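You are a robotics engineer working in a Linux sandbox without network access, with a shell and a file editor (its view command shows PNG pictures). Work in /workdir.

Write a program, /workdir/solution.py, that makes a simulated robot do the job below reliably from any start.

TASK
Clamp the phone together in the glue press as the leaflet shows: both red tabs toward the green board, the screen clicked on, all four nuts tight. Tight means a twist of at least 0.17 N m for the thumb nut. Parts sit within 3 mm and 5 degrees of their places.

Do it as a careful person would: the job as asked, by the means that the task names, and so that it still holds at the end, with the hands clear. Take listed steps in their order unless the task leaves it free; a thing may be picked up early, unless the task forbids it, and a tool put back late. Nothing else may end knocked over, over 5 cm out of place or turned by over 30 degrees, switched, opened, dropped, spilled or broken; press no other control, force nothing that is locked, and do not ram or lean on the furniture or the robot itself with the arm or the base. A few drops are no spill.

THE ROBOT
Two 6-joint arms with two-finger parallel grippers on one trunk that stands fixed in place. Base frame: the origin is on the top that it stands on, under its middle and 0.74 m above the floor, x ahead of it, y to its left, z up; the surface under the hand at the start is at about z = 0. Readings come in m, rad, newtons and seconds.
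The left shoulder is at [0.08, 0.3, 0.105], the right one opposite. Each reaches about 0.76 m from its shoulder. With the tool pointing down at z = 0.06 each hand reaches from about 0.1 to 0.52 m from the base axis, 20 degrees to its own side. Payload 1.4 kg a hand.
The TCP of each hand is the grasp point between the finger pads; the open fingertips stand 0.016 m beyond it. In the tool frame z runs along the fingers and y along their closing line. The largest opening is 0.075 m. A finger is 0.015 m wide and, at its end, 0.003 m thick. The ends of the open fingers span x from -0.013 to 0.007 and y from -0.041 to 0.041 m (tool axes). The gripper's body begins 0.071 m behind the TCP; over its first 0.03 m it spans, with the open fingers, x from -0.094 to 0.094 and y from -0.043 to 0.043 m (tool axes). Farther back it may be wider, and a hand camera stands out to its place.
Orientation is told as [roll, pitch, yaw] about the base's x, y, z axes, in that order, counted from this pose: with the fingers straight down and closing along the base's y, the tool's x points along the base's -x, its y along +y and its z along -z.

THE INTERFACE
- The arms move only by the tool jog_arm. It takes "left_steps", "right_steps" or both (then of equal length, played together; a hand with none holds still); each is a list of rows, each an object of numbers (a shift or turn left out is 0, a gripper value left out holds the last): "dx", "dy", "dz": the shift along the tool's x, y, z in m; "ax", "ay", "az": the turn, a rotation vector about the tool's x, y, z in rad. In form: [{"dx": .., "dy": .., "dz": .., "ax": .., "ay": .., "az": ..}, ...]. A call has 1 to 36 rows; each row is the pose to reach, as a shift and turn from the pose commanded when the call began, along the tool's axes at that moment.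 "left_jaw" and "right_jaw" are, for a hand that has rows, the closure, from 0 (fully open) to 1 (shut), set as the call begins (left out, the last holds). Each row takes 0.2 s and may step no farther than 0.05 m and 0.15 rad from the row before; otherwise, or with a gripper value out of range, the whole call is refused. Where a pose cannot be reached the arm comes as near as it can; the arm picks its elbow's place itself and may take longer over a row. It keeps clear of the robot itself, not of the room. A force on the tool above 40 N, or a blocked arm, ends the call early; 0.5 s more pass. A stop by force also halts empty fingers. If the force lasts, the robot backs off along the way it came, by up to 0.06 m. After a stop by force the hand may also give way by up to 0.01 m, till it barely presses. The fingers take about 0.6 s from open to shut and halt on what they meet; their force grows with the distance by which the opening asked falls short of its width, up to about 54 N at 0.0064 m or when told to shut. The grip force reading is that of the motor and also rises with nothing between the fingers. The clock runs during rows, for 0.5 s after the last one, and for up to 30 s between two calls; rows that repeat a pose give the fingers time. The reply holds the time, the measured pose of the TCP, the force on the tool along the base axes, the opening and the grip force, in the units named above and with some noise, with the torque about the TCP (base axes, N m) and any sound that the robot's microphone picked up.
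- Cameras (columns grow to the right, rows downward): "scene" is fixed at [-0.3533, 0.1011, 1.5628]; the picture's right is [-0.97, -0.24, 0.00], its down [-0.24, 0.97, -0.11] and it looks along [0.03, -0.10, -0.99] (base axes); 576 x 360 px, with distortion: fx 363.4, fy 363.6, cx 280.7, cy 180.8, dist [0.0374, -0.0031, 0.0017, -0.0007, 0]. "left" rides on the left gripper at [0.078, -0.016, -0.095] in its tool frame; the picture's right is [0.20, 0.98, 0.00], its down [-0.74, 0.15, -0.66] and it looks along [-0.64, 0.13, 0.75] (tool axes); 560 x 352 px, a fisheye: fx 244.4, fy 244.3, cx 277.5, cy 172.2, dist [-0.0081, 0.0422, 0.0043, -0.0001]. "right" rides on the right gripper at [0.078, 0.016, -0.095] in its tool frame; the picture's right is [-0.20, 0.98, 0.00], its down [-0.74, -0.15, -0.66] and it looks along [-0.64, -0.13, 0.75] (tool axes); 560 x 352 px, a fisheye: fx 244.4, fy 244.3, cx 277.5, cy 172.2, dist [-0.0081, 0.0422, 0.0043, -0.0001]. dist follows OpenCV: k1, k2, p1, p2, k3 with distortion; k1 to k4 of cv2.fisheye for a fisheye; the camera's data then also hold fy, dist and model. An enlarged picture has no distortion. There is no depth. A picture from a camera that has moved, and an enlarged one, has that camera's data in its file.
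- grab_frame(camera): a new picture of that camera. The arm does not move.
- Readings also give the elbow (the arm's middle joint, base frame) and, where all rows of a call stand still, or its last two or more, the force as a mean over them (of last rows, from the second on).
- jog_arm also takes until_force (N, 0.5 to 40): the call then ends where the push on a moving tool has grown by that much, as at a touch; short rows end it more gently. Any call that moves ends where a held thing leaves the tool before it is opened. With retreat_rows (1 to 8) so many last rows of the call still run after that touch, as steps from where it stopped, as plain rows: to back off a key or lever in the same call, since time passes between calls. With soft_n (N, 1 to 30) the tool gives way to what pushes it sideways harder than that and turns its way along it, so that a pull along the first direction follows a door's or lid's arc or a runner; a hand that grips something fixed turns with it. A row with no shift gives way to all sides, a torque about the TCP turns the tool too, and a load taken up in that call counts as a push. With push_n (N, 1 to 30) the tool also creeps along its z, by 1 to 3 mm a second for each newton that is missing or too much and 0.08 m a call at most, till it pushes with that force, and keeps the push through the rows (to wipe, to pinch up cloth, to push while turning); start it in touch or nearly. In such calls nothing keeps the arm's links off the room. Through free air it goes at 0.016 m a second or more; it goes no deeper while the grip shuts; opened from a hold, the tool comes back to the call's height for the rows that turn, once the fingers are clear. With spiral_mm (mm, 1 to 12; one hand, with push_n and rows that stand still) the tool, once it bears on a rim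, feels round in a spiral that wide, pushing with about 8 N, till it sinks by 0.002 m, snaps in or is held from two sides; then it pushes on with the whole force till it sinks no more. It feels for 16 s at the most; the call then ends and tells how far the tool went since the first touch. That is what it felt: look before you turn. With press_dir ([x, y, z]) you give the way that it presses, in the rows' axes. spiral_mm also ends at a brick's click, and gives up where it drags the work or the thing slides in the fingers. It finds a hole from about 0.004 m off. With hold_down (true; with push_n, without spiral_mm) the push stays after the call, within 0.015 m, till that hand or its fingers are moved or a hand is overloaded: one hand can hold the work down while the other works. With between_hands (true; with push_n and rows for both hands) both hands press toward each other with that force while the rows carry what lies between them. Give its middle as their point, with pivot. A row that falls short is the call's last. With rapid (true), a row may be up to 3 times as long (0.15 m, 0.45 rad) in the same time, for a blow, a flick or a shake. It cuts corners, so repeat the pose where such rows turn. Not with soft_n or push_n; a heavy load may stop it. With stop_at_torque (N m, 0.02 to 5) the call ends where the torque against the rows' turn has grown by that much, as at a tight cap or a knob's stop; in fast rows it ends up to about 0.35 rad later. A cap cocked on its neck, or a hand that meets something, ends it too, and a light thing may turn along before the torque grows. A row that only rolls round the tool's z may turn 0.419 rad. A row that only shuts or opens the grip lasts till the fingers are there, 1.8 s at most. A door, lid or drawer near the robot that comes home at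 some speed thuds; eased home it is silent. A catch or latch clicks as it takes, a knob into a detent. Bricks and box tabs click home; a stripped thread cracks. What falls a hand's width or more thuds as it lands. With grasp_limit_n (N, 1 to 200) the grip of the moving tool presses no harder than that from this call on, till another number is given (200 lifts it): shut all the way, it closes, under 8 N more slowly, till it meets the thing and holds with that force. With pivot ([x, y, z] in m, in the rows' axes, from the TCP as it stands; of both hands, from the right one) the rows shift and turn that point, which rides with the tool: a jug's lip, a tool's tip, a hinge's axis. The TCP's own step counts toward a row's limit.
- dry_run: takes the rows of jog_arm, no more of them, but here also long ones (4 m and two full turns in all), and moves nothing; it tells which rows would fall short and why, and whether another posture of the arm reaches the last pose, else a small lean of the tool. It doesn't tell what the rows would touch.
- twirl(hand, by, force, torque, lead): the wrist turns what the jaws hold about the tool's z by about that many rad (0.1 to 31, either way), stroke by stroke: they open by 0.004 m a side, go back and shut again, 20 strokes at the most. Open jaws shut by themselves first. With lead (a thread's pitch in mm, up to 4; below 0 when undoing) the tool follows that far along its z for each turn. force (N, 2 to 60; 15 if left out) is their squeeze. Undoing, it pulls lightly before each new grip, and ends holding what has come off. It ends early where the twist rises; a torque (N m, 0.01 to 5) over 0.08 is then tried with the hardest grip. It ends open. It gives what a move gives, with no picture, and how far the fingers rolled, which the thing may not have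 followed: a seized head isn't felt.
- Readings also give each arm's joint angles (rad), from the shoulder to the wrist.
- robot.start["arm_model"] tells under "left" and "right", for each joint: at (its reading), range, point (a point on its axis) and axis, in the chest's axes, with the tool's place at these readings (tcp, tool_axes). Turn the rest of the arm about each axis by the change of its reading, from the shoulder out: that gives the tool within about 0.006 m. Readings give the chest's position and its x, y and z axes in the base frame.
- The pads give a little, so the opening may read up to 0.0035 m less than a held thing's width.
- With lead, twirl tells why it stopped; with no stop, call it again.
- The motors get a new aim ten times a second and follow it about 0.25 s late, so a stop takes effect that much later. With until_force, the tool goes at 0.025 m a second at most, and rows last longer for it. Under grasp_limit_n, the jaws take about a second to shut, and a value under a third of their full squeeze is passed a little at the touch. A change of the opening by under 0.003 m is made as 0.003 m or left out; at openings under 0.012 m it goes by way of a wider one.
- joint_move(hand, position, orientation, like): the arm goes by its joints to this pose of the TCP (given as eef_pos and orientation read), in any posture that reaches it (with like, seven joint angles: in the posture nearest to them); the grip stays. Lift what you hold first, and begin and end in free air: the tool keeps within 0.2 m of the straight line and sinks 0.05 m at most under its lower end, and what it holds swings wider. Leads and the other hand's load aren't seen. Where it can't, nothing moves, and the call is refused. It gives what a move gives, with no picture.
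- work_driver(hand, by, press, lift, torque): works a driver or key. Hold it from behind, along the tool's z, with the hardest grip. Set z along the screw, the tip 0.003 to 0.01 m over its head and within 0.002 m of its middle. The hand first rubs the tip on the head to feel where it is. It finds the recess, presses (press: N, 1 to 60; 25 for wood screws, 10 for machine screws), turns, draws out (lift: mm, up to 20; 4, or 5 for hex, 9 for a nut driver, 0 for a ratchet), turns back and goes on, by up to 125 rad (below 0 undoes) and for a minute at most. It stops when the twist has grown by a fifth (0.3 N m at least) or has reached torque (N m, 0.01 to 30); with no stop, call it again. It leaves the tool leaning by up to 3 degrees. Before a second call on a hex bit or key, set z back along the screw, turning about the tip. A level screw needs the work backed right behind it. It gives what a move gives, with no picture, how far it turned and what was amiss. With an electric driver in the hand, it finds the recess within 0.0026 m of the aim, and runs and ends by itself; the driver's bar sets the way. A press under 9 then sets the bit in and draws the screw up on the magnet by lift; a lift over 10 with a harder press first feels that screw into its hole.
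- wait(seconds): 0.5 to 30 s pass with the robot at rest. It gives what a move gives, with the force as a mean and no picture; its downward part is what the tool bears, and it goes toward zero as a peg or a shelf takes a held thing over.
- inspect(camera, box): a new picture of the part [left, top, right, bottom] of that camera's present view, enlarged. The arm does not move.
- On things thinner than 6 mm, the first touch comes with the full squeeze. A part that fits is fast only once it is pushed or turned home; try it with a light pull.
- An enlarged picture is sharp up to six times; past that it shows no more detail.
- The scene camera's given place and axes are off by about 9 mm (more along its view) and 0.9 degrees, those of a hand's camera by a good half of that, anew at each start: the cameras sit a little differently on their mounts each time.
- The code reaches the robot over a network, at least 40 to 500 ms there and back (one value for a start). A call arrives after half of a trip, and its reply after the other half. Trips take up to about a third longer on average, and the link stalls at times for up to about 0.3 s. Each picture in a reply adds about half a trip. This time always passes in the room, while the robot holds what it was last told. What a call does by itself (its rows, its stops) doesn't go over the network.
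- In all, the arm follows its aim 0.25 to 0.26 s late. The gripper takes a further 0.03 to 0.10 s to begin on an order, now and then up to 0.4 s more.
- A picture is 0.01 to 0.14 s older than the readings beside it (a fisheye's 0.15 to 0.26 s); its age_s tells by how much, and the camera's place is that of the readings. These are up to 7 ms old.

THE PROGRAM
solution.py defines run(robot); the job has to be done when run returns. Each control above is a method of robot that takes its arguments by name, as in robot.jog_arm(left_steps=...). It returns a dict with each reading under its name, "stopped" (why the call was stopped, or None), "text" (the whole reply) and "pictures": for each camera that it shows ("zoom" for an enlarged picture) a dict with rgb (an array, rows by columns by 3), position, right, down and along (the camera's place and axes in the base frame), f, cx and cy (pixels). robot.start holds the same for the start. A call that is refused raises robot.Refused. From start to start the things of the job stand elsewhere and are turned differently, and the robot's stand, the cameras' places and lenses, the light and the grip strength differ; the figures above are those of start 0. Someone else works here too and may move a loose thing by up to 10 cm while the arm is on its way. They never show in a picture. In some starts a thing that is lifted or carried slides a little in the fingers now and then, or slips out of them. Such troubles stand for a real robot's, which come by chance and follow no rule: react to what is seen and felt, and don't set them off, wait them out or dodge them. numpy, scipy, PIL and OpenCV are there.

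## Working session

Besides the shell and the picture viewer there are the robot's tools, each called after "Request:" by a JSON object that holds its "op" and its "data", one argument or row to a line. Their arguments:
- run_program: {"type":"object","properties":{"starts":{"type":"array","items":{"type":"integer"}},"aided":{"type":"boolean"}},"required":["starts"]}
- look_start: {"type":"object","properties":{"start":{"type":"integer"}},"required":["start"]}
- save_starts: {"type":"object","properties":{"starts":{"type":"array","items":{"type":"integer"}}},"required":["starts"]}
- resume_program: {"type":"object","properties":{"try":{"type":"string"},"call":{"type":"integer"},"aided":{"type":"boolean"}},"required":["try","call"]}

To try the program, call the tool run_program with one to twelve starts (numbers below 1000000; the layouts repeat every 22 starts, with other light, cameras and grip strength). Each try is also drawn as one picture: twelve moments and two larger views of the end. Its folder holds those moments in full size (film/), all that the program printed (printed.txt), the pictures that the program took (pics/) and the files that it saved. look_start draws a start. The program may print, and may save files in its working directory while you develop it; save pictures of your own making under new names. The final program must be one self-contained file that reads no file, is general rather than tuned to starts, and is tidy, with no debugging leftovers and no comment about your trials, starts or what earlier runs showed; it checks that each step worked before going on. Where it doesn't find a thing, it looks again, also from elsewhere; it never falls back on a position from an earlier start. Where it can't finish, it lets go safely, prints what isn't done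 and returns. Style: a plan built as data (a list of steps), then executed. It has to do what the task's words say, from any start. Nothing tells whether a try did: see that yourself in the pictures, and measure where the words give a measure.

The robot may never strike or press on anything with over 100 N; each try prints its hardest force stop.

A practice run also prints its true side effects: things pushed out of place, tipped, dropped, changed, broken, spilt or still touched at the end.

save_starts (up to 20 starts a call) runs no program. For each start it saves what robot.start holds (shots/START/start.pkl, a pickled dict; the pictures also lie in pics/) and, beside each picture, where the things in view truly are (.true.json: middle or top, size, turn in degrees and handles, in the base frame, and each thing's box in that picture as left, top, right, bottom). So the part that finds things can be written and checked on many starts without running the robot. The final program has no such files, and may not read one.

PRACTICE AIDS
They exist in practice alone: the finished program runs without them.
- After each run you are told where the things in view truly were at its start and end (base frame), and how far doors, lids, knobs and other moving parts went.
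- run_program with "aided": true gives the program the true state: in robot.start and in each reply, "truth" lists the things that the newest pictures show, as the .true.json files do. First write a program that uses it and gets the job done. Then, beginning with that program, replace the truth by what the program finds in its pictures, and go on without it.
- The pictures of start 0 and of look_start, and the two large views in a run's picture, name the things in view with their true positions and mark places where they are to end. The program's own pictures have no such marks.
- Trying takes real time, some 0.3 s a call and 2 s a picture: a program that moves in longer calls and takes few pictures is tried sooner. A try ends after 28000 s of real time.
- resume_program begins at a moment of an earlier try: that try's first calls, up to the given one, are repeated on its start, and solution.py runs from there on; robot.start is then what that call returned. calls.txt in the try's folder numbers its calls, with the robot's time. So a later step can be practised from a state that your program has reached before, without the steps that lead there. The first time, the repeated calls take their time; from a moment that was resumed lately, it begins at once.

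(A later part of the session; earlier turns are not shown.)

View /workdir/tmp/a.png

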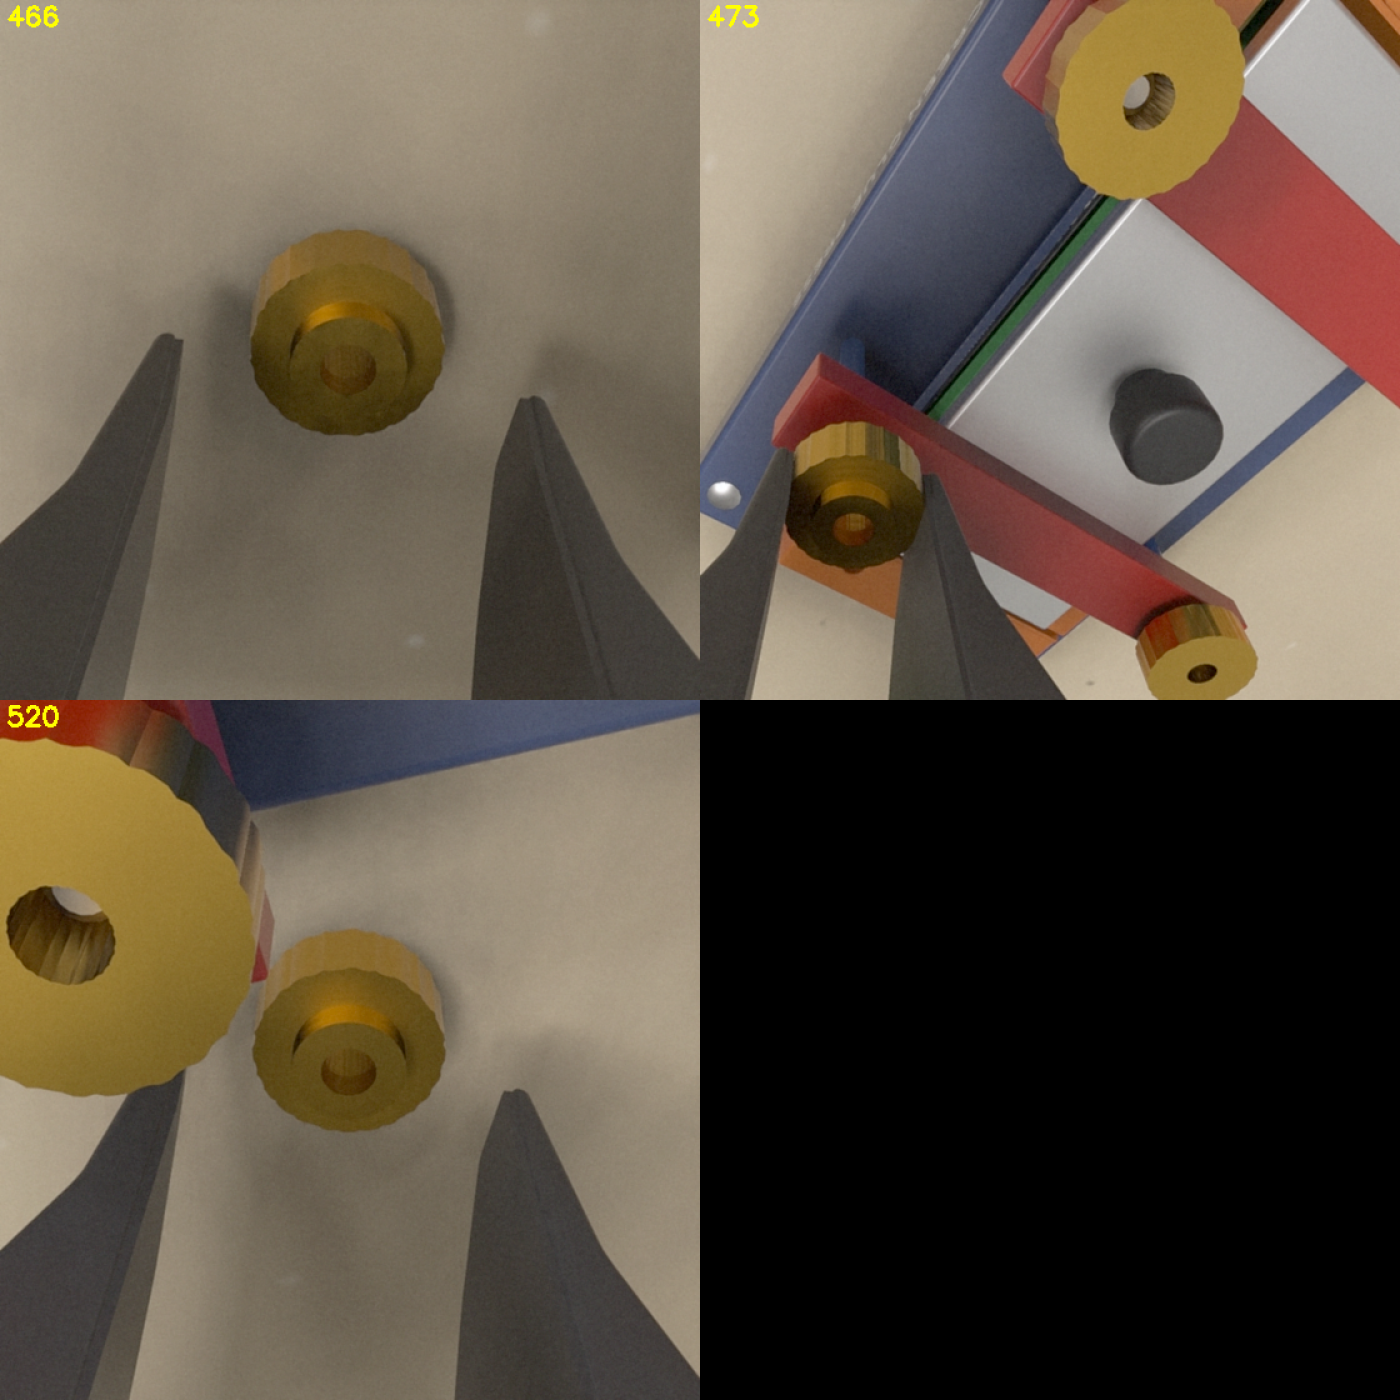

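```bash
cd /workdir; ls runs/025_start28 | tr '\n' ' '; grep -n "TROUBLE" runs/025_start28/printed.txt | head; sed -n '/^#\? *44[5-9]/,$p' runs/025_start28/printed.txt | head -5; tail -120 runs/025_start28/printed.txt | head -70 | cut -c1-190; cat dev/wrap.py dev/full.py dev/build.sh
```

```text
calls.txt ck_032.pkl ck_053.pkl ck_074.pkl ck_095.pkl ck_135.pkl ck_158.pkl ck_165.pkl ck_189.pkl ck_254.pkl ck_275.pkl ck_296.pkl ck_368.pkl ck_445.pkl film film.png log.pkl pics printed.txt say.txt solution.py Trouble: the pressure plate does not sit in its place.
Trouble: the thumb nut is not where it was.
Trouble: the thumb nut is not in the fingers.
Trouble: the nut does not catch its thread.
Trouble: the nut does not catch its thread.
Trouble: the nut does not catch its thread.
Trouble: the nut does not catch its thread.
Trouble: the thumb nut is not where it was.
Trouble: the nut does not catch its thread.
Trouble: the nut does not catch its thread.
[#793 t=1840 r=2881] Not done: screw nut 3 on; screw nut 4 on cpu 218

# ================= development wrapper (not part of the solution)
import pickle as _pk, time as _tm, os as _os, zlib as _zl, traceback as _tb
np.set_printoptions(precision=4, suppress=True, linewidth=170)
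def _pack(r):
    r = dict(r)
    if r.get('pictures'):
        r['pictures'] = {k: {**p, 'rgb': cv2.imencode('.png', p['rgb'])[1]} for k, p in r['pictures'].items()}
    return r
def _unpack(r):
    r = dict(r)
    if r.get('pictures'):
        r['pictures'] = {k: {**p, 'rgb': cv2.imdecode(p['rgb'], 1)} for k, p in r['pictures'].items()}
    return r
class EndOfLog(BaseException): pass
import builtins as _bi
QUIET = False
def print(*a, **k):
    if QUIET:
        with open('say.txt', 'a') as f: _bi.print(*a, file=f)
    text = ' '.join(map(str, a))
    if not QUIET or text.startswith(('Trouble', 'Traceback')) or 'DONE' in text or 'Not done' in text: _bi.print(text[:1500] if QUIET else text)
class Logged:
    def __init__(s, robot, old=None, upto=None):
        s.real, s.old, s.upto, s.log, s.t0 = robot, old, upto, [], _tm.time()
        s.start = _unpack(old[0][2]) if old else robot.start
        s.Refused = getattr(robot, 'Refused', ValueError)
        s.log.append(('start', {}, _pack(s.start), 0)); s.t = 0; s.last = s.start
    def __getattr__(s, name):
        def call(**kw):
            n = len(s.log)
            if s.old and n < len(s.old) and (s.upto is None or n <= s.upto):
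                if s.old[n][0] != name: print('REPLAY DIVERGES at', n, name, s.old[n][0]); raise EndOfLog()
                s.log.append(s.old[n]); r = s.old[n][2]
                if isinstance(r, str): raise s.Refused(r)
                r = _unpack(r)
            elif s.real is None: raise EndOfLog()
            else:
                try: r = getattr(s.real, name)(**kw)
                except s.Refused as e:
                    s.log.append((name, kw, str(e), _tm.time() - s.t0)); print('#%d REFUSED' % n, e); raise
                s.log.append((name, kw, _pack(r), _tm.time() - s.t0))
            s.t = r.get('t', s.t)
            if 't' in r: s.last = r
            odd = [l for l in r.get('text', '').split('\n') if l and not l.startswith(('t:', 'left_', 'right_', 'chest', 'left joints', 'right joints', 'every row')) and 'stops so far' not in l]
            if (odd or r.get('stopped')) and name not in ('inspect', 'grab_frame', 'dry_run'): print('#%d' % n, name, ' | '.join(odd)[:260].replace('; the commanded pose', '\t').split('\t')[0], r.get('heard') or '')
            return r
        return call
    def save(s): _pk.dump(s.log, open('log.pkl', 'wb'))
def say(*a):
    print('[#%d t=%.0f r=%.0f]' % (len(ROBOT.log) - 1, ROBOT.t, _tm.time() - ROBOT.t0), *a)
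def mm(step): return (np.asarray(step) * [1e3, 1e3, 1e3, 57.3, 57.3, 57.3]).round(2)
def logged_run(robot, job, old=None, upto=None):
    global ROBOT, QUIET
    ROBOT = Logged(robot, old, upto); QUIET = robot is not None and not old
    try: job(ROBOT)
    except EndOfLog: print('end of log')
    except Exception: print(_tb.format_exc())
    finally:
        say('end')
        if robot is not None: ROBOT.save()
import io as _io
def _names(): return {id(v): k for k, v in globals().items() if isinstance(v, (Kind, Model, Logged)) or isinstance(v, type) and v.__module__ == Kind.__module__ and k == v.__name__ and k[0] != '_' and not hasattr(__import__('builtins'), k)}
def dump_state(state, path):
    names = _names()
    class P(_pk.Pickler):
        def persistent_id(s, o): return 'Worker.' + o.__name__ if type(o).__name__ == 'function' else names.get(id(o))
    with open(path, 'wb') as f: P(f).dump(state)
def load_state(path):
    class U(_pk.Unpickler):
        def persistent_load(s, k): return eval(k)
    return U(open(path, 'rb')).load()
def checkpoint(state):
    dump_state(state, 'ck_%03d.pkl' % (len(ROBOT.log) - 1))
def resumed_run(robot, job, run, n):
    """job(robot, state) from the checkpoint after call n of an earlier try"""
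    global ROBOT, QUIET
    import glob; QUIET = robot is not None
    d = glob.glob('/workdir/runs/%s*/' % run)[0]; old = _pk.load(open(d + 'log.pkl', 'rb'))
    ROBOT = Logged(robot, old, n if robot is not None else None); ROBOT.log = old[:n + 1]
    ROBOT.last = next(_unpack(e[2]) for e in ROBOT.log[::-1] if not isinstance(e[2], str) and 't' in e[2]); ROBOT.t = ROBOT.last['t']
    try: job(ROBOT, load_state(d + 'ck_%03d.pkl' % n))
    except EndOfLog: print('end of log')
    except Exception: print(_tb.format_exc())
    finally:
        say('end')
        if robot is not None: ROBOT.save()
def job(robot, state=None):
    global W
    worker, plan = state or (Worker(robot), make_plan()); W = worker
    while plan:
        name, method, *arguments = plan[0]
        say('=====', name, 'cpu %.0f' % _tm.process_time())
        if not attempt(robot, getattr(Worker, method.__name__), worker, *arguments, tries=8, mend=worker.recover):
            break
        plan.pop(0); checkpoint((worker, plan)); ROBOT.save() if ROBOT.real else None
    attempt(robot, worker.withdraw, tries=2, mend=worker.recover)
    say("Not done: " + "; ".join(step[0] for step in plan[:2]) if plan else "DONE", 'cpu %.0f' % _tm.process_time())
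def run(robot): logged_run(robot, job)
#!/bin/sh
cd /workdir; cat dev/p[0-9]*.py dev/wrap.py "$@" > solution.py; python -c "import ast;ast.parse(open('solution.py').read())"
```

```bash
cd /workdir; grep -H "not in the fingers\|slipped\|left the tool" runs/02*/printed.txt runs/019*/printed.txt | cut -c1-150; ls -d runs/02* | wc -l; cat dev/p0_geom.py dev/p1_model.py
```

```text
runs/020_start15/printed.txt:#45 jog_arm stopped in row 8 (left hand): the held thing left the tool 
runs/020_start15/printed.txt:Trouble: the end stop is not in the fingers.
runs/020_start15/printed.txt:#405 jog_arm stopped in row 7 (right hand): the held thing left the tool 
runs/020_start15/printed.txt:Trouble: the clamp bar is not in the fingers.
runs/020_start19/printed.txt:Trouble: the battery is not in the fingers.
runs/022_start13/printed.txt:Trouble: the thumb nut is not in the fingers.
runs/022_start4/printed.txt:Trouble: the phone body is not in the fingers.
runs/022_start4/printed.txt:Trouble: the battery is not in the fingers.
runs/022_start9/printed.txt:Trouble: the thumb nut is not in the fingers.
runs/023_start14/printed.txt:Trouble: the pressure plate is not in the fingers.
runs/025_start28/printed.txt:Trouble: the thumb nut is not in the fingers.
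runs/025_start31/printed.txt:Trouble: the battery is not in the fingers.
runs/025_start51/printed.txt:Trouble: the phone body is not in the fingers.
runs/025_start51/printed.txt:Trouble: the battery is not in the fingers.
56
"""Assemble the phone in the glue press, step by step as the leaflet shows.

Every part has a small solid model whose edges are fitted to the pictures. The press is the
reference: each picture of it also refines a model of the errors in that arm's readings.
Poses are 4 x 4 matrices in the robot's base frame; lengths are in m unless they are marked mm.
"""
import contextlib
import functools
import itertools
import random
import re

import cv2
import numpy as np
from scipy.spatial import ConvexHull
from scipy.spatial.transform import Rotation

MM = 0.001
HANDS = ("left", "right")
DOWN = np.diag([-1.0, 1.0, -1.0])
# Weighs a step's turn like the shift that it causes a little way off.
LEVER = np.array([1, 1, 1, 0.05, 0.05, 0.05])


class Trouble(Exception):
    """Something did not work as planned."""


# ---------------------------------------------------------------- poses

def rotation(vector):
    return cv2.Rodrigues(np.asarray(vector, float))[0]


def rotation_vector(matrix):
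    return cv2.Rodrigues(np.ascontiguousarray(matrix[:3, :3]))[0].ravel()


def nearest_rotation(matrix):
    left, _, right = np.linalg.svd(matrix)
    return left @ right


def frame(position=(0, 0, 0), axes=None):
    pose = np.eye(4)
    pose[:3, 3] = position
    if axes is not None:
        pose[:3, :3] = axes
    return pose


def flat(x=0.0, y=0.0, z=0.0, yaw=0.0):
    return frame((x, y, z), rotation((0, 0, yaw)))


def inverse(pose):
    return frame(-pose[:3, :3].T @ pose[:3, 3], pose[:3, :3].T)


def carry(pose, points):
    return np.asarray(points) @ pose[:3, :3].T + pose[:3, 3]


def nudged(pose, step):
    """The pose shifted, and turned about its own origin, along the outer axes."""
    return frame(pose[:3, 3] + step[:3], rotation(step[3:]) @ pose[:3, :3])


def gap(pose, origin):
    """The step that nudges origin onto pose."""
    return np.r_[pose[:3, 3] - origin[:3, 3], rotation_vector(pose[:3, :3] @ origin[:3, :3].T)]


def moving_with(point, pose):
    """The matrix that turns a nudge of the pose into the nudge of a point that rides on it."""
    return np.block([[np.eye(3), np.cross(point - pose[:3, 3], np.eye(3))], [np.zeros((3, 3)), np.eye(3)]])


def raised(pose, height):
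    return flat(z=height) @ pose


def yaw_of(pose):
    return np.arctan2(pose[1, 0], pose[0, 0])


def spun(pose, point, angle):
    """The pose turned about the upright through the point."""
    return flat(*point, angle) @ frame(-point) @ pose


def levelled(pose):
    return flat(*pose[:3, 3], yaw_of(pose))


def wrapped(angle, turn=2 * np.pi):
    return (angle + turn / 2) % turn - turn / 2


def tilt_of(pose):
    return np.arccos(np.clip(abs(pose[2, 2]), 0, 1))


def norm(vector):
    return np.linalg.norm(vector, axis=-1)


def off_line(points, start, end):
    """How far the points are from the line that runs from start to end."""
    share = np.clip((points - start) @ (end - start) / norm(end - start) ** 2, 0, 1)
    return norm(points - start - share[:, None] * (end - start))


def unit(vector):
    return vector / np.maximum(norm(vector), 1e-12)[..., None]


# ---------------------------------------------------------------- solid models

class Solid:
    """A convex piece, given by its corners in mm.

    edges tells which of its edges pictures show well: "outline", "upper" (the outline without
    its foot), "top" (the rim of its upper face) or "none". A solid that is not opaque is only a
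    mark on another one.
    """

    def __init__(self, corners, colour, edges="outline", opaque=True):
        self.corners = np.array(corners, float) * MM
        self.colour, self.edges, self.opaque = colour, edges, opaque
        self.hull = ConvexHull(self.corners)
        self.planes = np.unique(self.hull.equations.round(7), axis=0)

    def edge_list(self):
        """Each edge as its two ends and the normals of the two faces that meet there."""
        normals = self.hull.equations[:, :3]
        for face, corners in enumerate(self.hull.simplices):
            for k, other in enumerate(self.hull.neighbors[face]):
                first, second = normals[face], normals[other]
                if self.edges == "top":
                    wanted = first[2] > 0.9999 >= second[2]
                else:
                    wanted = self.edges != "none" and face < other and first @ second < 0.99999
                    wanted &= self.edges == "outline" or min(first[2], second[2]) > -0.9
                if wanted:
                    yield *self.corners[np.delete(corners, k)], first, second


class Model:
    """Solids joined to one rigid thing, with points sampled along their edges."""

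    def __init__(self, solids, spacing=2.0):
        self.solids = solids
        opaque = [s for s in solids if s.opaque]
        self.planes = np.vstack([s.planes for s in opaque])
        self.first_plane = np.cumsum([0] + [len(s.planes) for s in opaque[:-1]])
        self.solid_colours = np.array([s.colour for s in opaque])
        self.corners = np.vstack([s.corners for s in opaque])
        self.low, self.high = self.corners.min(0), self.corners.max(0)
        self.middle = (self.low + self.high) / 2
        self.radius = norm(self.corners - self.middle).max()
        rows, colours = [], []
        for index, solid in enumerate(solids):
            for a, b, first, second in solid.edge_list():
                length = norm(b - a)
                count = max(1, int(length / MM / spacing)) if length > 0.25 * spacing * MM else 0
                inward = [np.cross(n, b - a) / length for n in (first, second)]
                inward = [d * -np.sign(d @ n) for d, n in zip(inward, (second, first))]
                for share in (np.arange(count) + 0.5) / max(count, 1):
                    rows.append(np.r_[a + share * (b - a), (b - a) / length, first, second,
                                      inward[0], inward[1], solid.edges == "top", index])
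                    colours.append(solid.colour)
        rows = np.array(rows).reshape(-1, 20)
        self.points, self.tangents = rows[:, 0:3], rows[:, 3:6]
        self.normals, self.inward = (rows[:, 6:9], rows[:, 9:12]), (rows[:, 12:15], rows[:, 15:18])
        self.rim, self.owner, self.colours = rows[:, 18] > 0, rows[:, 19].astype(int), np.array(colours)
        shell = np.vstack([self.corners, self.points])
        self.shell = shell[np.unique(np.round(shell / (3 * MM)), axis=0, return_index=True)[1]]

    def cast(self, eye, rays):
        """For rays from eye (own frame): the way to the first hit in ray lengths, and its colour."""
        slope = (rays @ self.planes[:, :3].T).astype(np.float32)
        slope[slope == 0] = 1e-12
        way = -(self.planes[:, :3] @ eye + self.planes[:, 3]).astype(np.float32) / slope
        enter = np.maximum.reduceat(np.where(slope < 0, way, -np.inf), self.first_plane, axis=1)
        leave = np.minimum.reduceat(np.where(slope > 0, way, np.inf), self.first_plane, axis=1)
        enter[(enter > leave) | (enter <= 0)] = np.inf
        return enter.min(1), self.solid_colours[enter.argmin(1)]

    def distance(self, points):
        """At least how far each point (own frame) is from the solids; below zero inside."""
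        outside = points @ self.planes[:, :3].T + self.planes[:, 3]
        return np.maximum.reduceat(outside, self.first_plane, axis=1).min(1)


def clearance(first, first_pose, second, second_pose):
    """About how far two models are apart, up to 0.08 m; below zero where they overlap."""
    least = 0.08
    between = inverse(second_pose) @ first_pose
    for model, other, pose in ((first, second, between), (second, first, inverse(between))):
        points = carry(pose, model.shell)
        points = points[np.all((points > other.low - least) & (points < other.high + least), axis=1)]
        least = other.distance(points).min(initial=least)
    return least


def rectangle(length, width, x=0.0, y=0.0, round_by=0.0):
    centres = [(x + sx * (length / 2 - round_by), y + sy * (width / 2 - round_by))
               for sx, sy in ((1, 1), (-1, 1), (-1, -1), (1, -1))]
    if not round_by:
        return np.array(centres)
    return np.array([np.add(c, round_by * np.array([np.cos(a), np.sin(a)]))
                     for k, c in enumerate(centres) for a in (k + np.linspace(0, 1, 6)) * np.pi / 2])


def octagon(length, width, cut):
    return np.vstack([rectangle(length, width - 2 * cut), rectangle(length - 2 * cut, width)])


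def circle(diameter, x=0.0, y=0.0, sides=16):
    angles = np.arange(sides) * 2 * np.pi / sides
    radius = diameter / (1 + np.cos(np.pi / sides))
    return np.c_[x + radius * np.cos(angles), y + radius * np.sin(angles)]


def layers(*outlines):
    """Corners from (outline, height) pairs."""
    return np.vstack([np.c_[outline, np.full(len(outline), z)] for outline, z in outlines])


def prism(outline, bottom, top, colour, edges="outline"):
    return Solid(layers((outline, bottom), (outline, top)), colour, edges)


def slab(length, width, bottom, top, round_by, colour, edges="outline"):
    """A box whose upper and upright edges are rounded."""
    turns = np.array([0, 0.4, 0.7, 1]) * np.pi / 2
    insets, drops = round_by * (1 - np.cos(turns)), round_by * (1 - np.sin(turns))
    rings = [(octagon(length - 2 * i, width - 2 * i, 0.6 * round_by), top - d) for i, d in zip(insets, drops)]
    return Solid(layers((rings[0][0], bottom), *rings), colour, edges)


def mark(outline, height, colour):
    return Solid(layers((outline, height), (outline, height + 0.02)), colour, "top", opaque=False)
```

```bash
cd /workdir; cat dev/p3_vision.py
```

```text
# ---------------------------------------------------------------- pictures

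HUES = {"red": (357, 13, 0.5), "orange": (24, 10, 0.6), "brass": (45, 11, 0.56),
        "green": (130, 35, 0.3), "blue": (224, 19, 0.27)}
SHADES = {*HUES, "black", "inside", "grey"}
GLOSSY = ["red", "orange"]
TABLE_COLOUR = np.array([165, 155, 130], np.float32)


def ramp(value, low, high):
    return np.clip((value - low) / (high - low), 0, 1)


class View:
    """One picture, with its colours scaled by balance, where its camera stood, and what rides on that."""

    def __init__(self, picture, pose, balance=1.0, riders=()):
        self.image = cv2.GaussianBlur(picture["rgb"].astype(np.float32) * np.float32(balance), (0, 0), 0.7)
        self.f, self.centre = picture["f"], np.array([picture["cx"], picture["cy"]]) - 0.5
        self.fisheye = picture["dist"] if picture.get("model") == "fisheye" else None
        self.pose, self.riders = pose, riders
        self.size = np.array(self.image.shape[1::-1])
        self.hsv = cv2.cvtColor(self.image, cv2.COLOR_RGB2HSV)
        self.shades = {}

    def pixels(self, plane):
        """Pixels of points on the plane at unit distance before the camera."""
        if self.fisheye is not None:
            plane = fisheye_bend(plane, self.fisheye)
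        return plane * self.f + self.centre

    def project(self, points):
        local = carry(inverse(self.pose), points)
        return self.pixels(local[..., :2] / np.maximum(local[..., 2:], 1e-4))

    def at_height(self, pixels, height):
        """The points at that height which these pixels show."""
        plane = (pixels - self.centre) / self.f
        if self.fisheye is not None:
            table = np.tan(np.linspace(0, 1.4, 200))
            bent = fisheye_bend(table[:, None], self.fisheye)[:, 0]
            plane = unit(plane) * np.interp(norm(plane), bent, table)[..., None]
        rays = plane @ self.pose[:3, :2].T + self.pose[:3, 2]
        return self.pose[:3, 3] + rays * (height - self.pose[2, 3]) / np.minimum(rays[..., 2:], -1e-3)

    def scale(self, point):
        """Pixels to a metre of level ground near that point."""
        origin, *steps = self.project(point + MM * np.array([[0, 0, 0], [1, 0, 0], [0, 1, 0]]))
        return np.sqrt(abs(np.linalg.det(steps - origin))) / MM

    def shows(self, pixels, margin=2):
        inside = np.all((pixels > margin) & (pixels < self.size - 1 - margin), axis=-1)
        return inside if self.fisheye is None else inside & (norm(pixels - self.centre) < 1.12 * self.f)

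    def with_riders(self, scene):
        return [*scene, *((rider, self.pose @ place) for rider, place in self.riders)]

    def shade(self, colour):
        """How much each pixel looks like that colour, from 0 to 1."""
        if colour not in self.shades:
            hue, saturation, value = np.moveaxis(self.hsv, 2, 0)
            if colour in HUES:
                middle, spread, least = HUES[colour]
                shade = (ramp(np.abs(wrapped(hue - middle, 360)), spread * 1.2, spread * 0.8)
                         * ramp(saturation, least - 0.08, least + 0.08) * ramp(value, 18, 30))
            elif colour == "black":
                shade = ramp(value, 75, 50) * ramp(saturation * value, 24, 14)
            elif colour == "inside":
                shade = ramp(value, 105, 75) * ramp(saturation * value, 40, 25)
            elif colour == "grey":
                warmth = (self.image[..., 0] - self.image[..., 2]) / np.maximum(value, 1)
                shade = ramp(value, 60, 85) * ramp(saturation, 0.3, 0.2) * ramp(warmth, 0.14, 0.08)
            else:
                shade = (ramp(np.abs(hue - 42), 30, 20) * ramp(np.abs(saturation - 0.27), 0.22, 0.16)
                         * ramp(value, 45, 65))
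            self.shades[colour] = shade.astype(np.float32)
        return self.shades[colour]


def camera_pose(picture):
    return frame(picture["position"], nearest_rotation(np.c_[picture["right"], picture["down"], picture["along"]]))


def colour_balance(picture):
    """The scaling that gives the table in this picture its standard colour."""
    view = View(picture, camera_pose(picture))
    pixels = view.project(table_grid(0.01))
    pixels = pixels[view.shows(pixels)][None]
    (hue, saturation, value), colours = sample(view.hsv, pixels)[0].T, sample(view.image, pixels)[0]
    warm = (np.abs(hue - 45) < 45) & (saturation < 0.5) & (value > 0.6 * np.percentile(value, 70))
    return TABLE_COLOUR / np.median(colours[warm] if warm.sum() > 50 else colours, axis=0)


def table_grid(step):
    """Points on the part of the table where the hands can work."""
    x, y = np.meshgrid(np.arange(-0.06, 0.57, step), np.arange(-0.54, 0.54, step))
    return np.c_[x.ravel(), y.ravel(), np.zeros(x.size)]


def fisheye_bend(plane, dist):
    radius = np.maximum(norm(plane), 1e-9)
    angle = np.arctan(radius)
    return plane * (angle * np.polyval([*dist[::-1], 1], angle ** 2) / radius)[..., None]


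def sample(image, pixels):
    pixels = pixels.astype(np.float32)
    return cv2.remap(image, pixels[..., 0], pixels[..., 1], cv2.INTER_LINEAR, borderMode=cv2.BORDER_REPLICATE)


def first_hits(camera, plane, scene):
    """Depth and colour of what the rays through these points meet first; scene holds (model, pose)."""
    rays = np.c_[plane, np.ones(len(plane))]
    depth, colour = np.full(len(rays), np.inf), np.full(len(rays), "", "U8")
    for model, pose in scene:
        local = inverse(pose) @ camera
        eye, turned = local[:3, 3], rays @ local[:3, :3].T
        near = np.flatnonzero(norm(np.cross(unit(turned), model.middle - eye)) < model.radius)
        if len(near):
            way, met = model.cast(eye, turned[near])
            closer = way < depth[near]
            depth[near[closer]], colour[near[closer]] = way[closer], met[closer]
    return depth, colour


def visible_edges(view, model, pose, scene):
    """The model's edge points that the view should show: index, place and outward normal."""
    local = inverse(view.pose) @ pose
    eye = inverse(local)[:3, 3]
    facing = [np.sum(n * unit(eye - model.points), 1) for n in model.normals]
    grazing = (np.sum(model.normals[0] * model.normals[1], 1) < 0.5) & (np.maximum(*facing) < 0.15) & np.isin(model.colours, GLOSSY)
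    index = np.flatnonzero(np.where(model.rim, facing[0] > 0.15, ((facing[0] > 0) != (facing[1] > 0)) & ~grazing))
    points = carry(local, model.points[index])
    plane = points[:, :2] / np.maximum(points[:, 2:], 1e-4)
    keep = (points[:, 2] > 0.02) & view.shows(view.pixels(plane), 4)
    index, points, plane = index[keep], points[keep], plane[keep]

    def seen(directions):
        turned = directions @ local[:3, :3].T
        return turned[:, :2] - plane * turned[:, 2:]

    along = seen(model.tangents[index])
    normal = unit(along[:, ::-1] * [1, -1])
    inward = np.where((facing[0][index] > 0)[:, None], model.inward[0][index], model.inward[1][index])
    normal *= -np.sign(np.sum(normal * seen(inward), 1))[:, None]
    side = normal * 2.5 / view.f
    depth, colour = first_hits(view.pose, np.vstack([plane, plane + side, plane - side]), [(model, pose)])
    depth, colour = depth.reshape(3, -1), colour.reshape(3, -1)
    keep = (depth[0] > points[:, 2] - 1.5 * MM) & (norm(along) > 0.2)
    keep &= model.rim[index] & (colour[1] != model.colours[index]) | ~model.rim[index] & (
        (colour[1] != model.colours[index]) & (depth[1] > points[:, 2] - 8 * MM))
    scene = view.with_riders(scene)
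    if scene:
        depth, colour = first_hits(view.pose, np.vstack([plane + 2 * side, plane - 2 * side]), scene)
        keep &= depth.reshape(2, -1).min(0) > points[:, 2] - 1.5 * MM
        keep &= colour[:len(plane)] != model.colours[index]
    return index[keep], plane[keep], normal[keep]


def match_edges(view, model, pose, scene, reach):
    """Looks up to reach pixels across each visible edge point for that edge in the picture.

    Gives the points' indices, their normals, how far out the edge lies and how clear it is.
    """
    index, plane, normal = visible_edges(view, model, pose, scene)
    if not len(index):
        return index, normal, np.zeros(0), np.zeros(0)
    steps = np.arange(-reach - 4, reach + 5)
    pixels = view.pixels(plane[:, None] + normal[:, None] * steps[:, None] / view.f)
    profile = sample(view.image, pixels)
    change = np.zeros(profile.shape[:2])
    change[:, 1:-1] = norm(profile[:, 2:] - profile[:, :-2]) / 2
    score = change / (change + 0.08 * norm(profile) + 3)
    for colour in set(model.colours[index]) & SHADES:
        rows = model.colours[index] == colour
        shade = sample(view.shade(colour), pixels[rows])
        fall = np.zeros(shade.shape)
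        fall[:, 4:-4] = (shade[:, :-8] + shade[:, 1:-7] + shade[:, 2:-6]
                         - shade[:, 8:] - shade[:, 7:-1] - shade[:, 6:-2]) / 3
        score[rows] *= (0.12 if reach > 4 else 0.25 if colour in HUES else 0.5) + np.maximum(fall, 0)
    peak = (change >= np.roll(change, 1, 1)) & (change > np.roll(change, -1, 1)) & (change > 1.5)
    score *= peak * view.shows(pixels, 1) * (np.abs(steps) <= reach) * np.exp(-0.5 * (steps / reach) ** 2)
    rows, best = np.arange(len(index)), np.clip(score.argmax(1), 1, len(steps) - 2)
    before, at, after = (change[rows, best + k] for k in (-1, 0, 1))
    offset = steps[best] + np.clip(0.5 * (before - after) / np.minimum(before - 2 * at + after, -1e-6), -0.5, 0.5)
    return index, normal, offset, np.minimum(score[rows, best] / 0.25, 1)


class Fit:
    """A fitted pose: the share and number of edge points that agree, their weight, and its information matrix."""

    def __init__(self, pose, support, count, weight, information):
        self.pose, self.support, self.count, self.weight, self.information = pose, support, count, weight, information


def fit_pose(views, model, start, spread, scene=(), reaches=(12, 6, 3, 2), expected=None):
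    """Moves the model from start until its edges lie on the pictures' edges.

    spread is how far the pose may lie from the expected one: six standard deviations along the
    outer axes, or a covariance matrix.
    """
    pose, expected = start, start if expected is None else expected
    prior = np.linalg.inv(spread) if np.ndim(spread) == 2 else np.diag(1 / np.square(spread))
    for reach in reaches:
        slopes, offsets, clarity = [], [], []
        for view in views:
            index, normal, offset, clear = match_edges(view, model, pose, scene, reach)
            world = carry(pose, model.points[index])
            local = carry(inverse(view.pose), world)
            pull = np.c_[normal, -np.sum(normal * local[:, :2], 1) / local[:, 2]] * view.f / local[:, 2:]
            pull = pull @ view.pose[:3, :3].T
            slopes.append(np.c_[pull, np.cross(world - pose[:3, 3], pull)])
            offsets.append(offset)
            clarity.append(clear)
        slopes, offsets, clarity = np.vstack(slopes), np.concatenate(offsets), np.concatenate(clarity)
        step, rest = np.zeros(6), offsets
        for width in np.geomspace(reach * 1.5, max(1.2, reach * 0.35), 6):
            weight = clarity * np.maximum(1 - (rest / width) ** 2, 0) ** 2 / max(1.0, reach * 0.4) ** 2
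            information = slopes.T @ (slopes * weight[:, None])
            step = np.linalg.solve(information + prior, slopes.T @ (weight * offsets) + prior @ gap(expected, pose))
            rest = offsets - slopes @ step
        pose = nudged(pose, step)
    agree = (np.abs(rest) < 1.3) & (clarity > 0.25)
    strain = gap(pose, expected)
    weight = np.sum(agree * clarity * (1 - 0.3 * rest ** 2)) - 0.5 * strain @ prior @ strain
    return Fit(pose, agree.sum() / max(len(agree), 1), int(agree.sum()), weight, information)


def fit_closely(views, model, pose, spread, scene, far=4 * MM):
    """The best of several fits that begin at the pose and around it, and find edges up to far from it."""
    camera = views[0].pose
    reach = int(np.clip(far * views[0].f / norm(pose[:3, 3] - camera[:3, 3]), 10, 45))
    shifts = np.vstack([np.zeros(3), np.eye(3), -np.eye(3)]) * [0.5 * far, 0.5 * far, far] @ camera[:3, :3].T
    fits = [fit_pose(views, model, frame(shift) @ pose, spread, scene, (*first, 8, 5, 3, 2), pose)
            for shift, first in [(shifts[0], (reach, reach, reach // 2))] + [(shift, (reach // 2,)) for shift in shifts]]
    return max(fits, key=lambda fit: fit.weight)


def likeness(view, kind, pose, scene, probe=1.5 * MM, shifts=np.zeros((1, 2))):
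    """How well each of the kind's colours ends at its edges, from -1 to 1, for each shift in the picture."""
    index, plane, normal = visible_edges(view, kind.model, pose, scene)
    across = normal * max(2.6 / view.f, probe / norm(pose[:3, 3] - view.pose[:3, 3]))
    contrast = np.zeros((len(kind.colours), len(shifts)))
    for k, colour in enumerate(kind.colours):
        rows = np.flatnonzero(kind.model.colours[index] == colour)
        rows = rows[::len(rows) // 50 + 1]
        if len(rows) > 5:
            inner, outer = (sample(view.shade(colour), view.pixels(plane[rows] + side * across[rows]) + shifts[:, None])
                            for side in (-1, 1))
            contrast[k] = (inner - outer).mean(1)
    return contrast


def patches(view, kind):
    """The outlines of patches that have the kind's first colour and about its size."""
    mask = (view.shade(kind.colours[0]) > 0.5).astype(np.uint8)
    count, labels, stats, centres = cv2.connectedComponentsWithStats(mask)
    for label in 1 + np.flatnonzero(stats[1:, cv2.CC_STAT_AREA] > 15):
        point = view.at_height(centres[label], kind.spot[2])
        area = stats[label, cv2.CC_STAT_AREA] / view.scale(point) ** 2
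        steep = unit(view.pose[:3, 3] - point)[2] > 0.45
        if steep and -0.09 < point[0] < 0.64 and abs(point[1]) < 0.6 and 0.25 < area / kind.area < 5:
            yield cv2.convexHull(np.argwhere(labels == label)[:, ::-1].astype(np.int32))


def guesses(view, kind, outline, height, scene):
    """Level poses at that height for a thing whose spot lies within the outline, best first."""
    step = max(2 * MM, kind.model.radius / 22)
    middle = view.at_height(outline[:, 0].mean(0), height + kind.spot[2])
    stride = max(1, int(step * view.scale(middle)))
    mask = cv2.fillConvexPoly(np.zeros(view.size[::-1], np.uint8), outline, 1)
    places = np.vstack([np.argwhere(mask[::stride, ::stride])[:, ::-1] * stride, outline[:1, 0]]).astype(float)
    turns = np.arange(0, 2 * np.pi / kind.symmetry, 2 * step / kind.model.radius) if kind.symmetry else [0.0]
    found = []
    for yaw in turns:
        scores = likeness(view, kind, flat(*middle, yaw) @ frame(-kind.spot), scene, 1.3 * step,
                          places - view.project(middle)).mean(0)
        for _ in range(STOCK.get(kind, 1)):
            best = scores.argmax()
            point = view.at_height(places[best], height + kind.spot[2])
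            found.append((scores[best], flat(*point, yaw) @ frame(-kind.spot)))
            scores = np.where(norm(places - places[best]) < 8 * stride, -1, scores)
    return [pose for score, pose in sorted(found, key=lambda pair: -pair[0]) if score > 0.25]


def refit(view, kind, pose, scene, shift, turn, tilt=None):
    """Fits a thing that lies within about that shift and turn of the pose; None if it isn't there."""
    tilt = turn if tilt is None else tilt
    distance = norm(pose[:3, 3] - view.pose[:3, 3])
    reach = int(np.clip(1.5 * np.hypot(shift, turn * kind.model.radius) * view.f / distance, 4, 40))
    reaches = [r for r in (reach, reach * 2 // 3, reach // 3) if r > 3] + [3, 2]
    spread = [shift] * 3 + [tilt, tilt, turn if kind.symmetry else 0.001]
    fit = fit_pose([view], kind.model, pose, spread, scene, reaches)
    fit.contrast = likeness(view, kind, fit.pose, scene)[:, 0]
    sharpness = min(1, view.scale(fit.pose[:3, 3]) * MM / 1.2)
    fit.merit = fit.count * (fit.support - 0.4) * fit.contrast.mean() * sharpness
    return fit if fit.support > 0.5 and fit.count > 15 and fit.contrast.mean() > 0.3 else None


def fit_resting(view, kind, pose, scene, shift=3 * MM):
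    """Fits a thing in a close picture: level, unless it clearly leans. None if it isn't there."""
    turn = 0.04 if kind.symmetry else 0.001
    level = fit_closely([view], kind.model, levelled(pose), [shift] * 3 + [0.012, 0.012, turn], scene)
    leaning = fit_closely([view], kind.model, pose, [2 * shift] * 3 + [0.15, 0.15, 2 * turn], scene, 8 * MM)
    fit = leaning if leaning.weight > 1.12 * level.weight + 3 and leaning.support > level.support - 0.05 else level
    good = fit.support > 0.55 and fit.count > 20 and likeness(view, kind, fit.pose, scene).mean() > 0.25
    return fit if good else None


def fit_loose(view, kind, pose, scene):
    """Fits a loose thing in a close picture. Its long edges alone fit anywhere along it, so a weak fit is tried there too."""
    fits = [fit_resting(view, kind, pose, scene)]
    if kind.length > WIDEST and not (fits[0] and fits[0].support > 0.78):
        fits += [fit_resting(view, kind, pose @ flat(slide), scene) for slide in (-0.026, -0.013, 0.013, 0.026)]
    return max(filter(None, fits), key=lambda fit: fit.weight, default=None)


def alike(kind, pose, other, shift, turn):
    """Whether two poses of a thing are the same but for that shift and turn."""
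    step = gap(pose, other)
    yaw = wrapped(yaw_of(pose) - yaw_of(other), 2 * np.pi / kind.symmetry) if kind.symmetry else 0
    return norm(step[:3]) < shift and abs(yaw) < turn and norm(pose[:3, 2] - other[:3, 2]) < turn


def plainly_shows(view, kind, pose, scene):
    """Whether a thing in that pose would show large enough, from above, and mostly uncovered."""
    middle = carry(pose, kind.model.middle)
    if not view.shows(view.project(carry(pose, kind.spot)), 8) or unit(view.pose[:3, 3] - middle)[2] < 0.6:
        return False
    edges = len(visible_edges(view, kind.model, pose, scene)[0])
    return view.scale(middle) * MM > 0.7 and edges > 0.15 * len(kind.model.points)


def heights_behind(view, outline, scene):
    """The heights at which a thing that shows within the outline may lie on the scene's things."""
    local = carry(inverse(view.pose), view.at_height(np.vstack([outline[:, 0], outline[:, 0].mean(0)]), 0))
    plane = local[:, :2] / local[:, 2:]
    depth = first_hits(view.pose, plane, scene)[0]
    met = np.isfinite(depth)
    heights = carry(view.pose, np.c_[plane, np.ones(len(plane))][met] * depth[met, None])[:, 2]
    return np.arange(0.019, heights.max(initial=0) + 0.007, 0.012)


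def detect(view, kind, scene, height=7 * MM, skip=lambda point: False):
    """Fits of the things of this kind that the view may show, best first; but not at points to skip."""
    found = []
    for outline in patches(view, kind):
        levels = [height, *heights_behind(view, outline, scene)]
        if any(all(map(skip, view.at_height(outline[:, 0], level + kind.spot[2]))) for level in levels):
            continue
        for level in levels:
            tried = []
            for pose in guesses(view, kind, outline, level, scene):
                if len(tried) < 2 + STOCK.get(kind, 1) and not any(alike(kind, pose, other, 0.012, 0.35) for other in tried):
                    tried.append(pose)
                    found.append(refit(view, kind, pose, scene, 5 * MM, 0.07))
    return sorted((fit for fit in found if fit and fit.contrast[0] > 0.44), key=lambda fit: -fit.merit)


class Print:
    """The print on a flat thing's top face, learned from one picture, to find its pose where its edges hardly show.

    It is sound if the thing lay flat on the table then, since only there is its pose seen well enough.
    """

    def __init__(self, view, model, fit, scene):
        x, y = np.meshgrid(*(np.arange(model.low[k] + 1.5 * MM, model.high[k] - 1.5 * MM, 0.33 * MM) for k in (0, 1)))
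        self.points = np.dstack([x, y, np.full(x.shape, model.high[2])])
        self.face, self.clear = self.read(view, fit.pose), self.uncovered(view, fit.pose, scene)
        self.merit = fit.count * self.clear.mean()
        self.sound = bool(tilt_of(fit.pose) < 0.04 and fit.pose[2, 3] < 6 * MM and self.merit > 90)

    def read(self, view, pose):
        return np.log(sample(view.hsv, view.project(carry(pose, self.points)))[..., 2] + 10)

    def uncovered(self, view, pose, scene):
        local = carry(inverse(view.pose) @ pose, self.points).reshape(-1, 3)
        plane = local[:, :2] / local[:, 2:]
        clear = (first_hits(view.pose, plane, view.with_riders(scene))[0] > local[:, 2] - 2 * MM) & view.shows(view.pixels(plane))
        return cv2.erode(clear.reshape(self.points.shape[:2]).astype(np.uint8), np.ones((19, 19))) > 0

    @staticmethod
    def pattern(face, blur):
        """The face's detail of about that size, with its contrast evened out."""
        detail = cv2.GaussianBlur(face, (0, 0), blur) - cv2.GaussianBlur(face, (0, 0), 2.5 * blur)
        return detail / np.sqrt(cv2.GaussianBlur(detail ** 2, (0, 0), 10) + 0.03 ** 2)

    def sharpen(self, view, fit, scene):
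        """Moves the fit to where the view shows the print, or lowers its support if the view doesn't show it."""
        pose, clear = fit.pose, self.clear & self.uncovered(view, fit.pose, scene)
        prior = np.diag((LEVER / (3 * MM)) ** 2)
        if clear.mean() < 0.25:
            return
        for blur in (6, 6, 6, 3.5, 3.5, 3.5, 2, 2, 2, 1.3, 1.3, 1.3):
            wanted, nudges = self.pattern(self.face, blur)[clear], np.diag(0.1 * MM * blur / LEVER)
            seen, *moved = (self.pattern(self.read(view, nudged(pose, step)), blur)[clear] for step in (np.zeros(6), *nudges, *-nudges))
            slopes = (np.array(moved[:6]) - moved[6:]).T / (2 * np.diag(nudges))
            weight = 1 / (1 + 4 * (wanted - seen) ** 2) / blur ** 2
            pose = nudged(pose, np.linalg.solve(slopes.T @ (slopes * weight[:, None]) + prior,
                                                slopes.T @ (weight * (wanted - seen)) + prior @ gap(fit.pose, pose)))
        agreement = np.corrcoef(seen, wanted)[0, 1]
        say('  print', round(agreement, 2), round(clear.mean(), 2), mm(gap(pose, fit.pose)))
        if agreement > 0.75:
            fit.pose, fit.support = pose, max(fit.support, agreement)
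        else:
            fit.support *= 0.75
```

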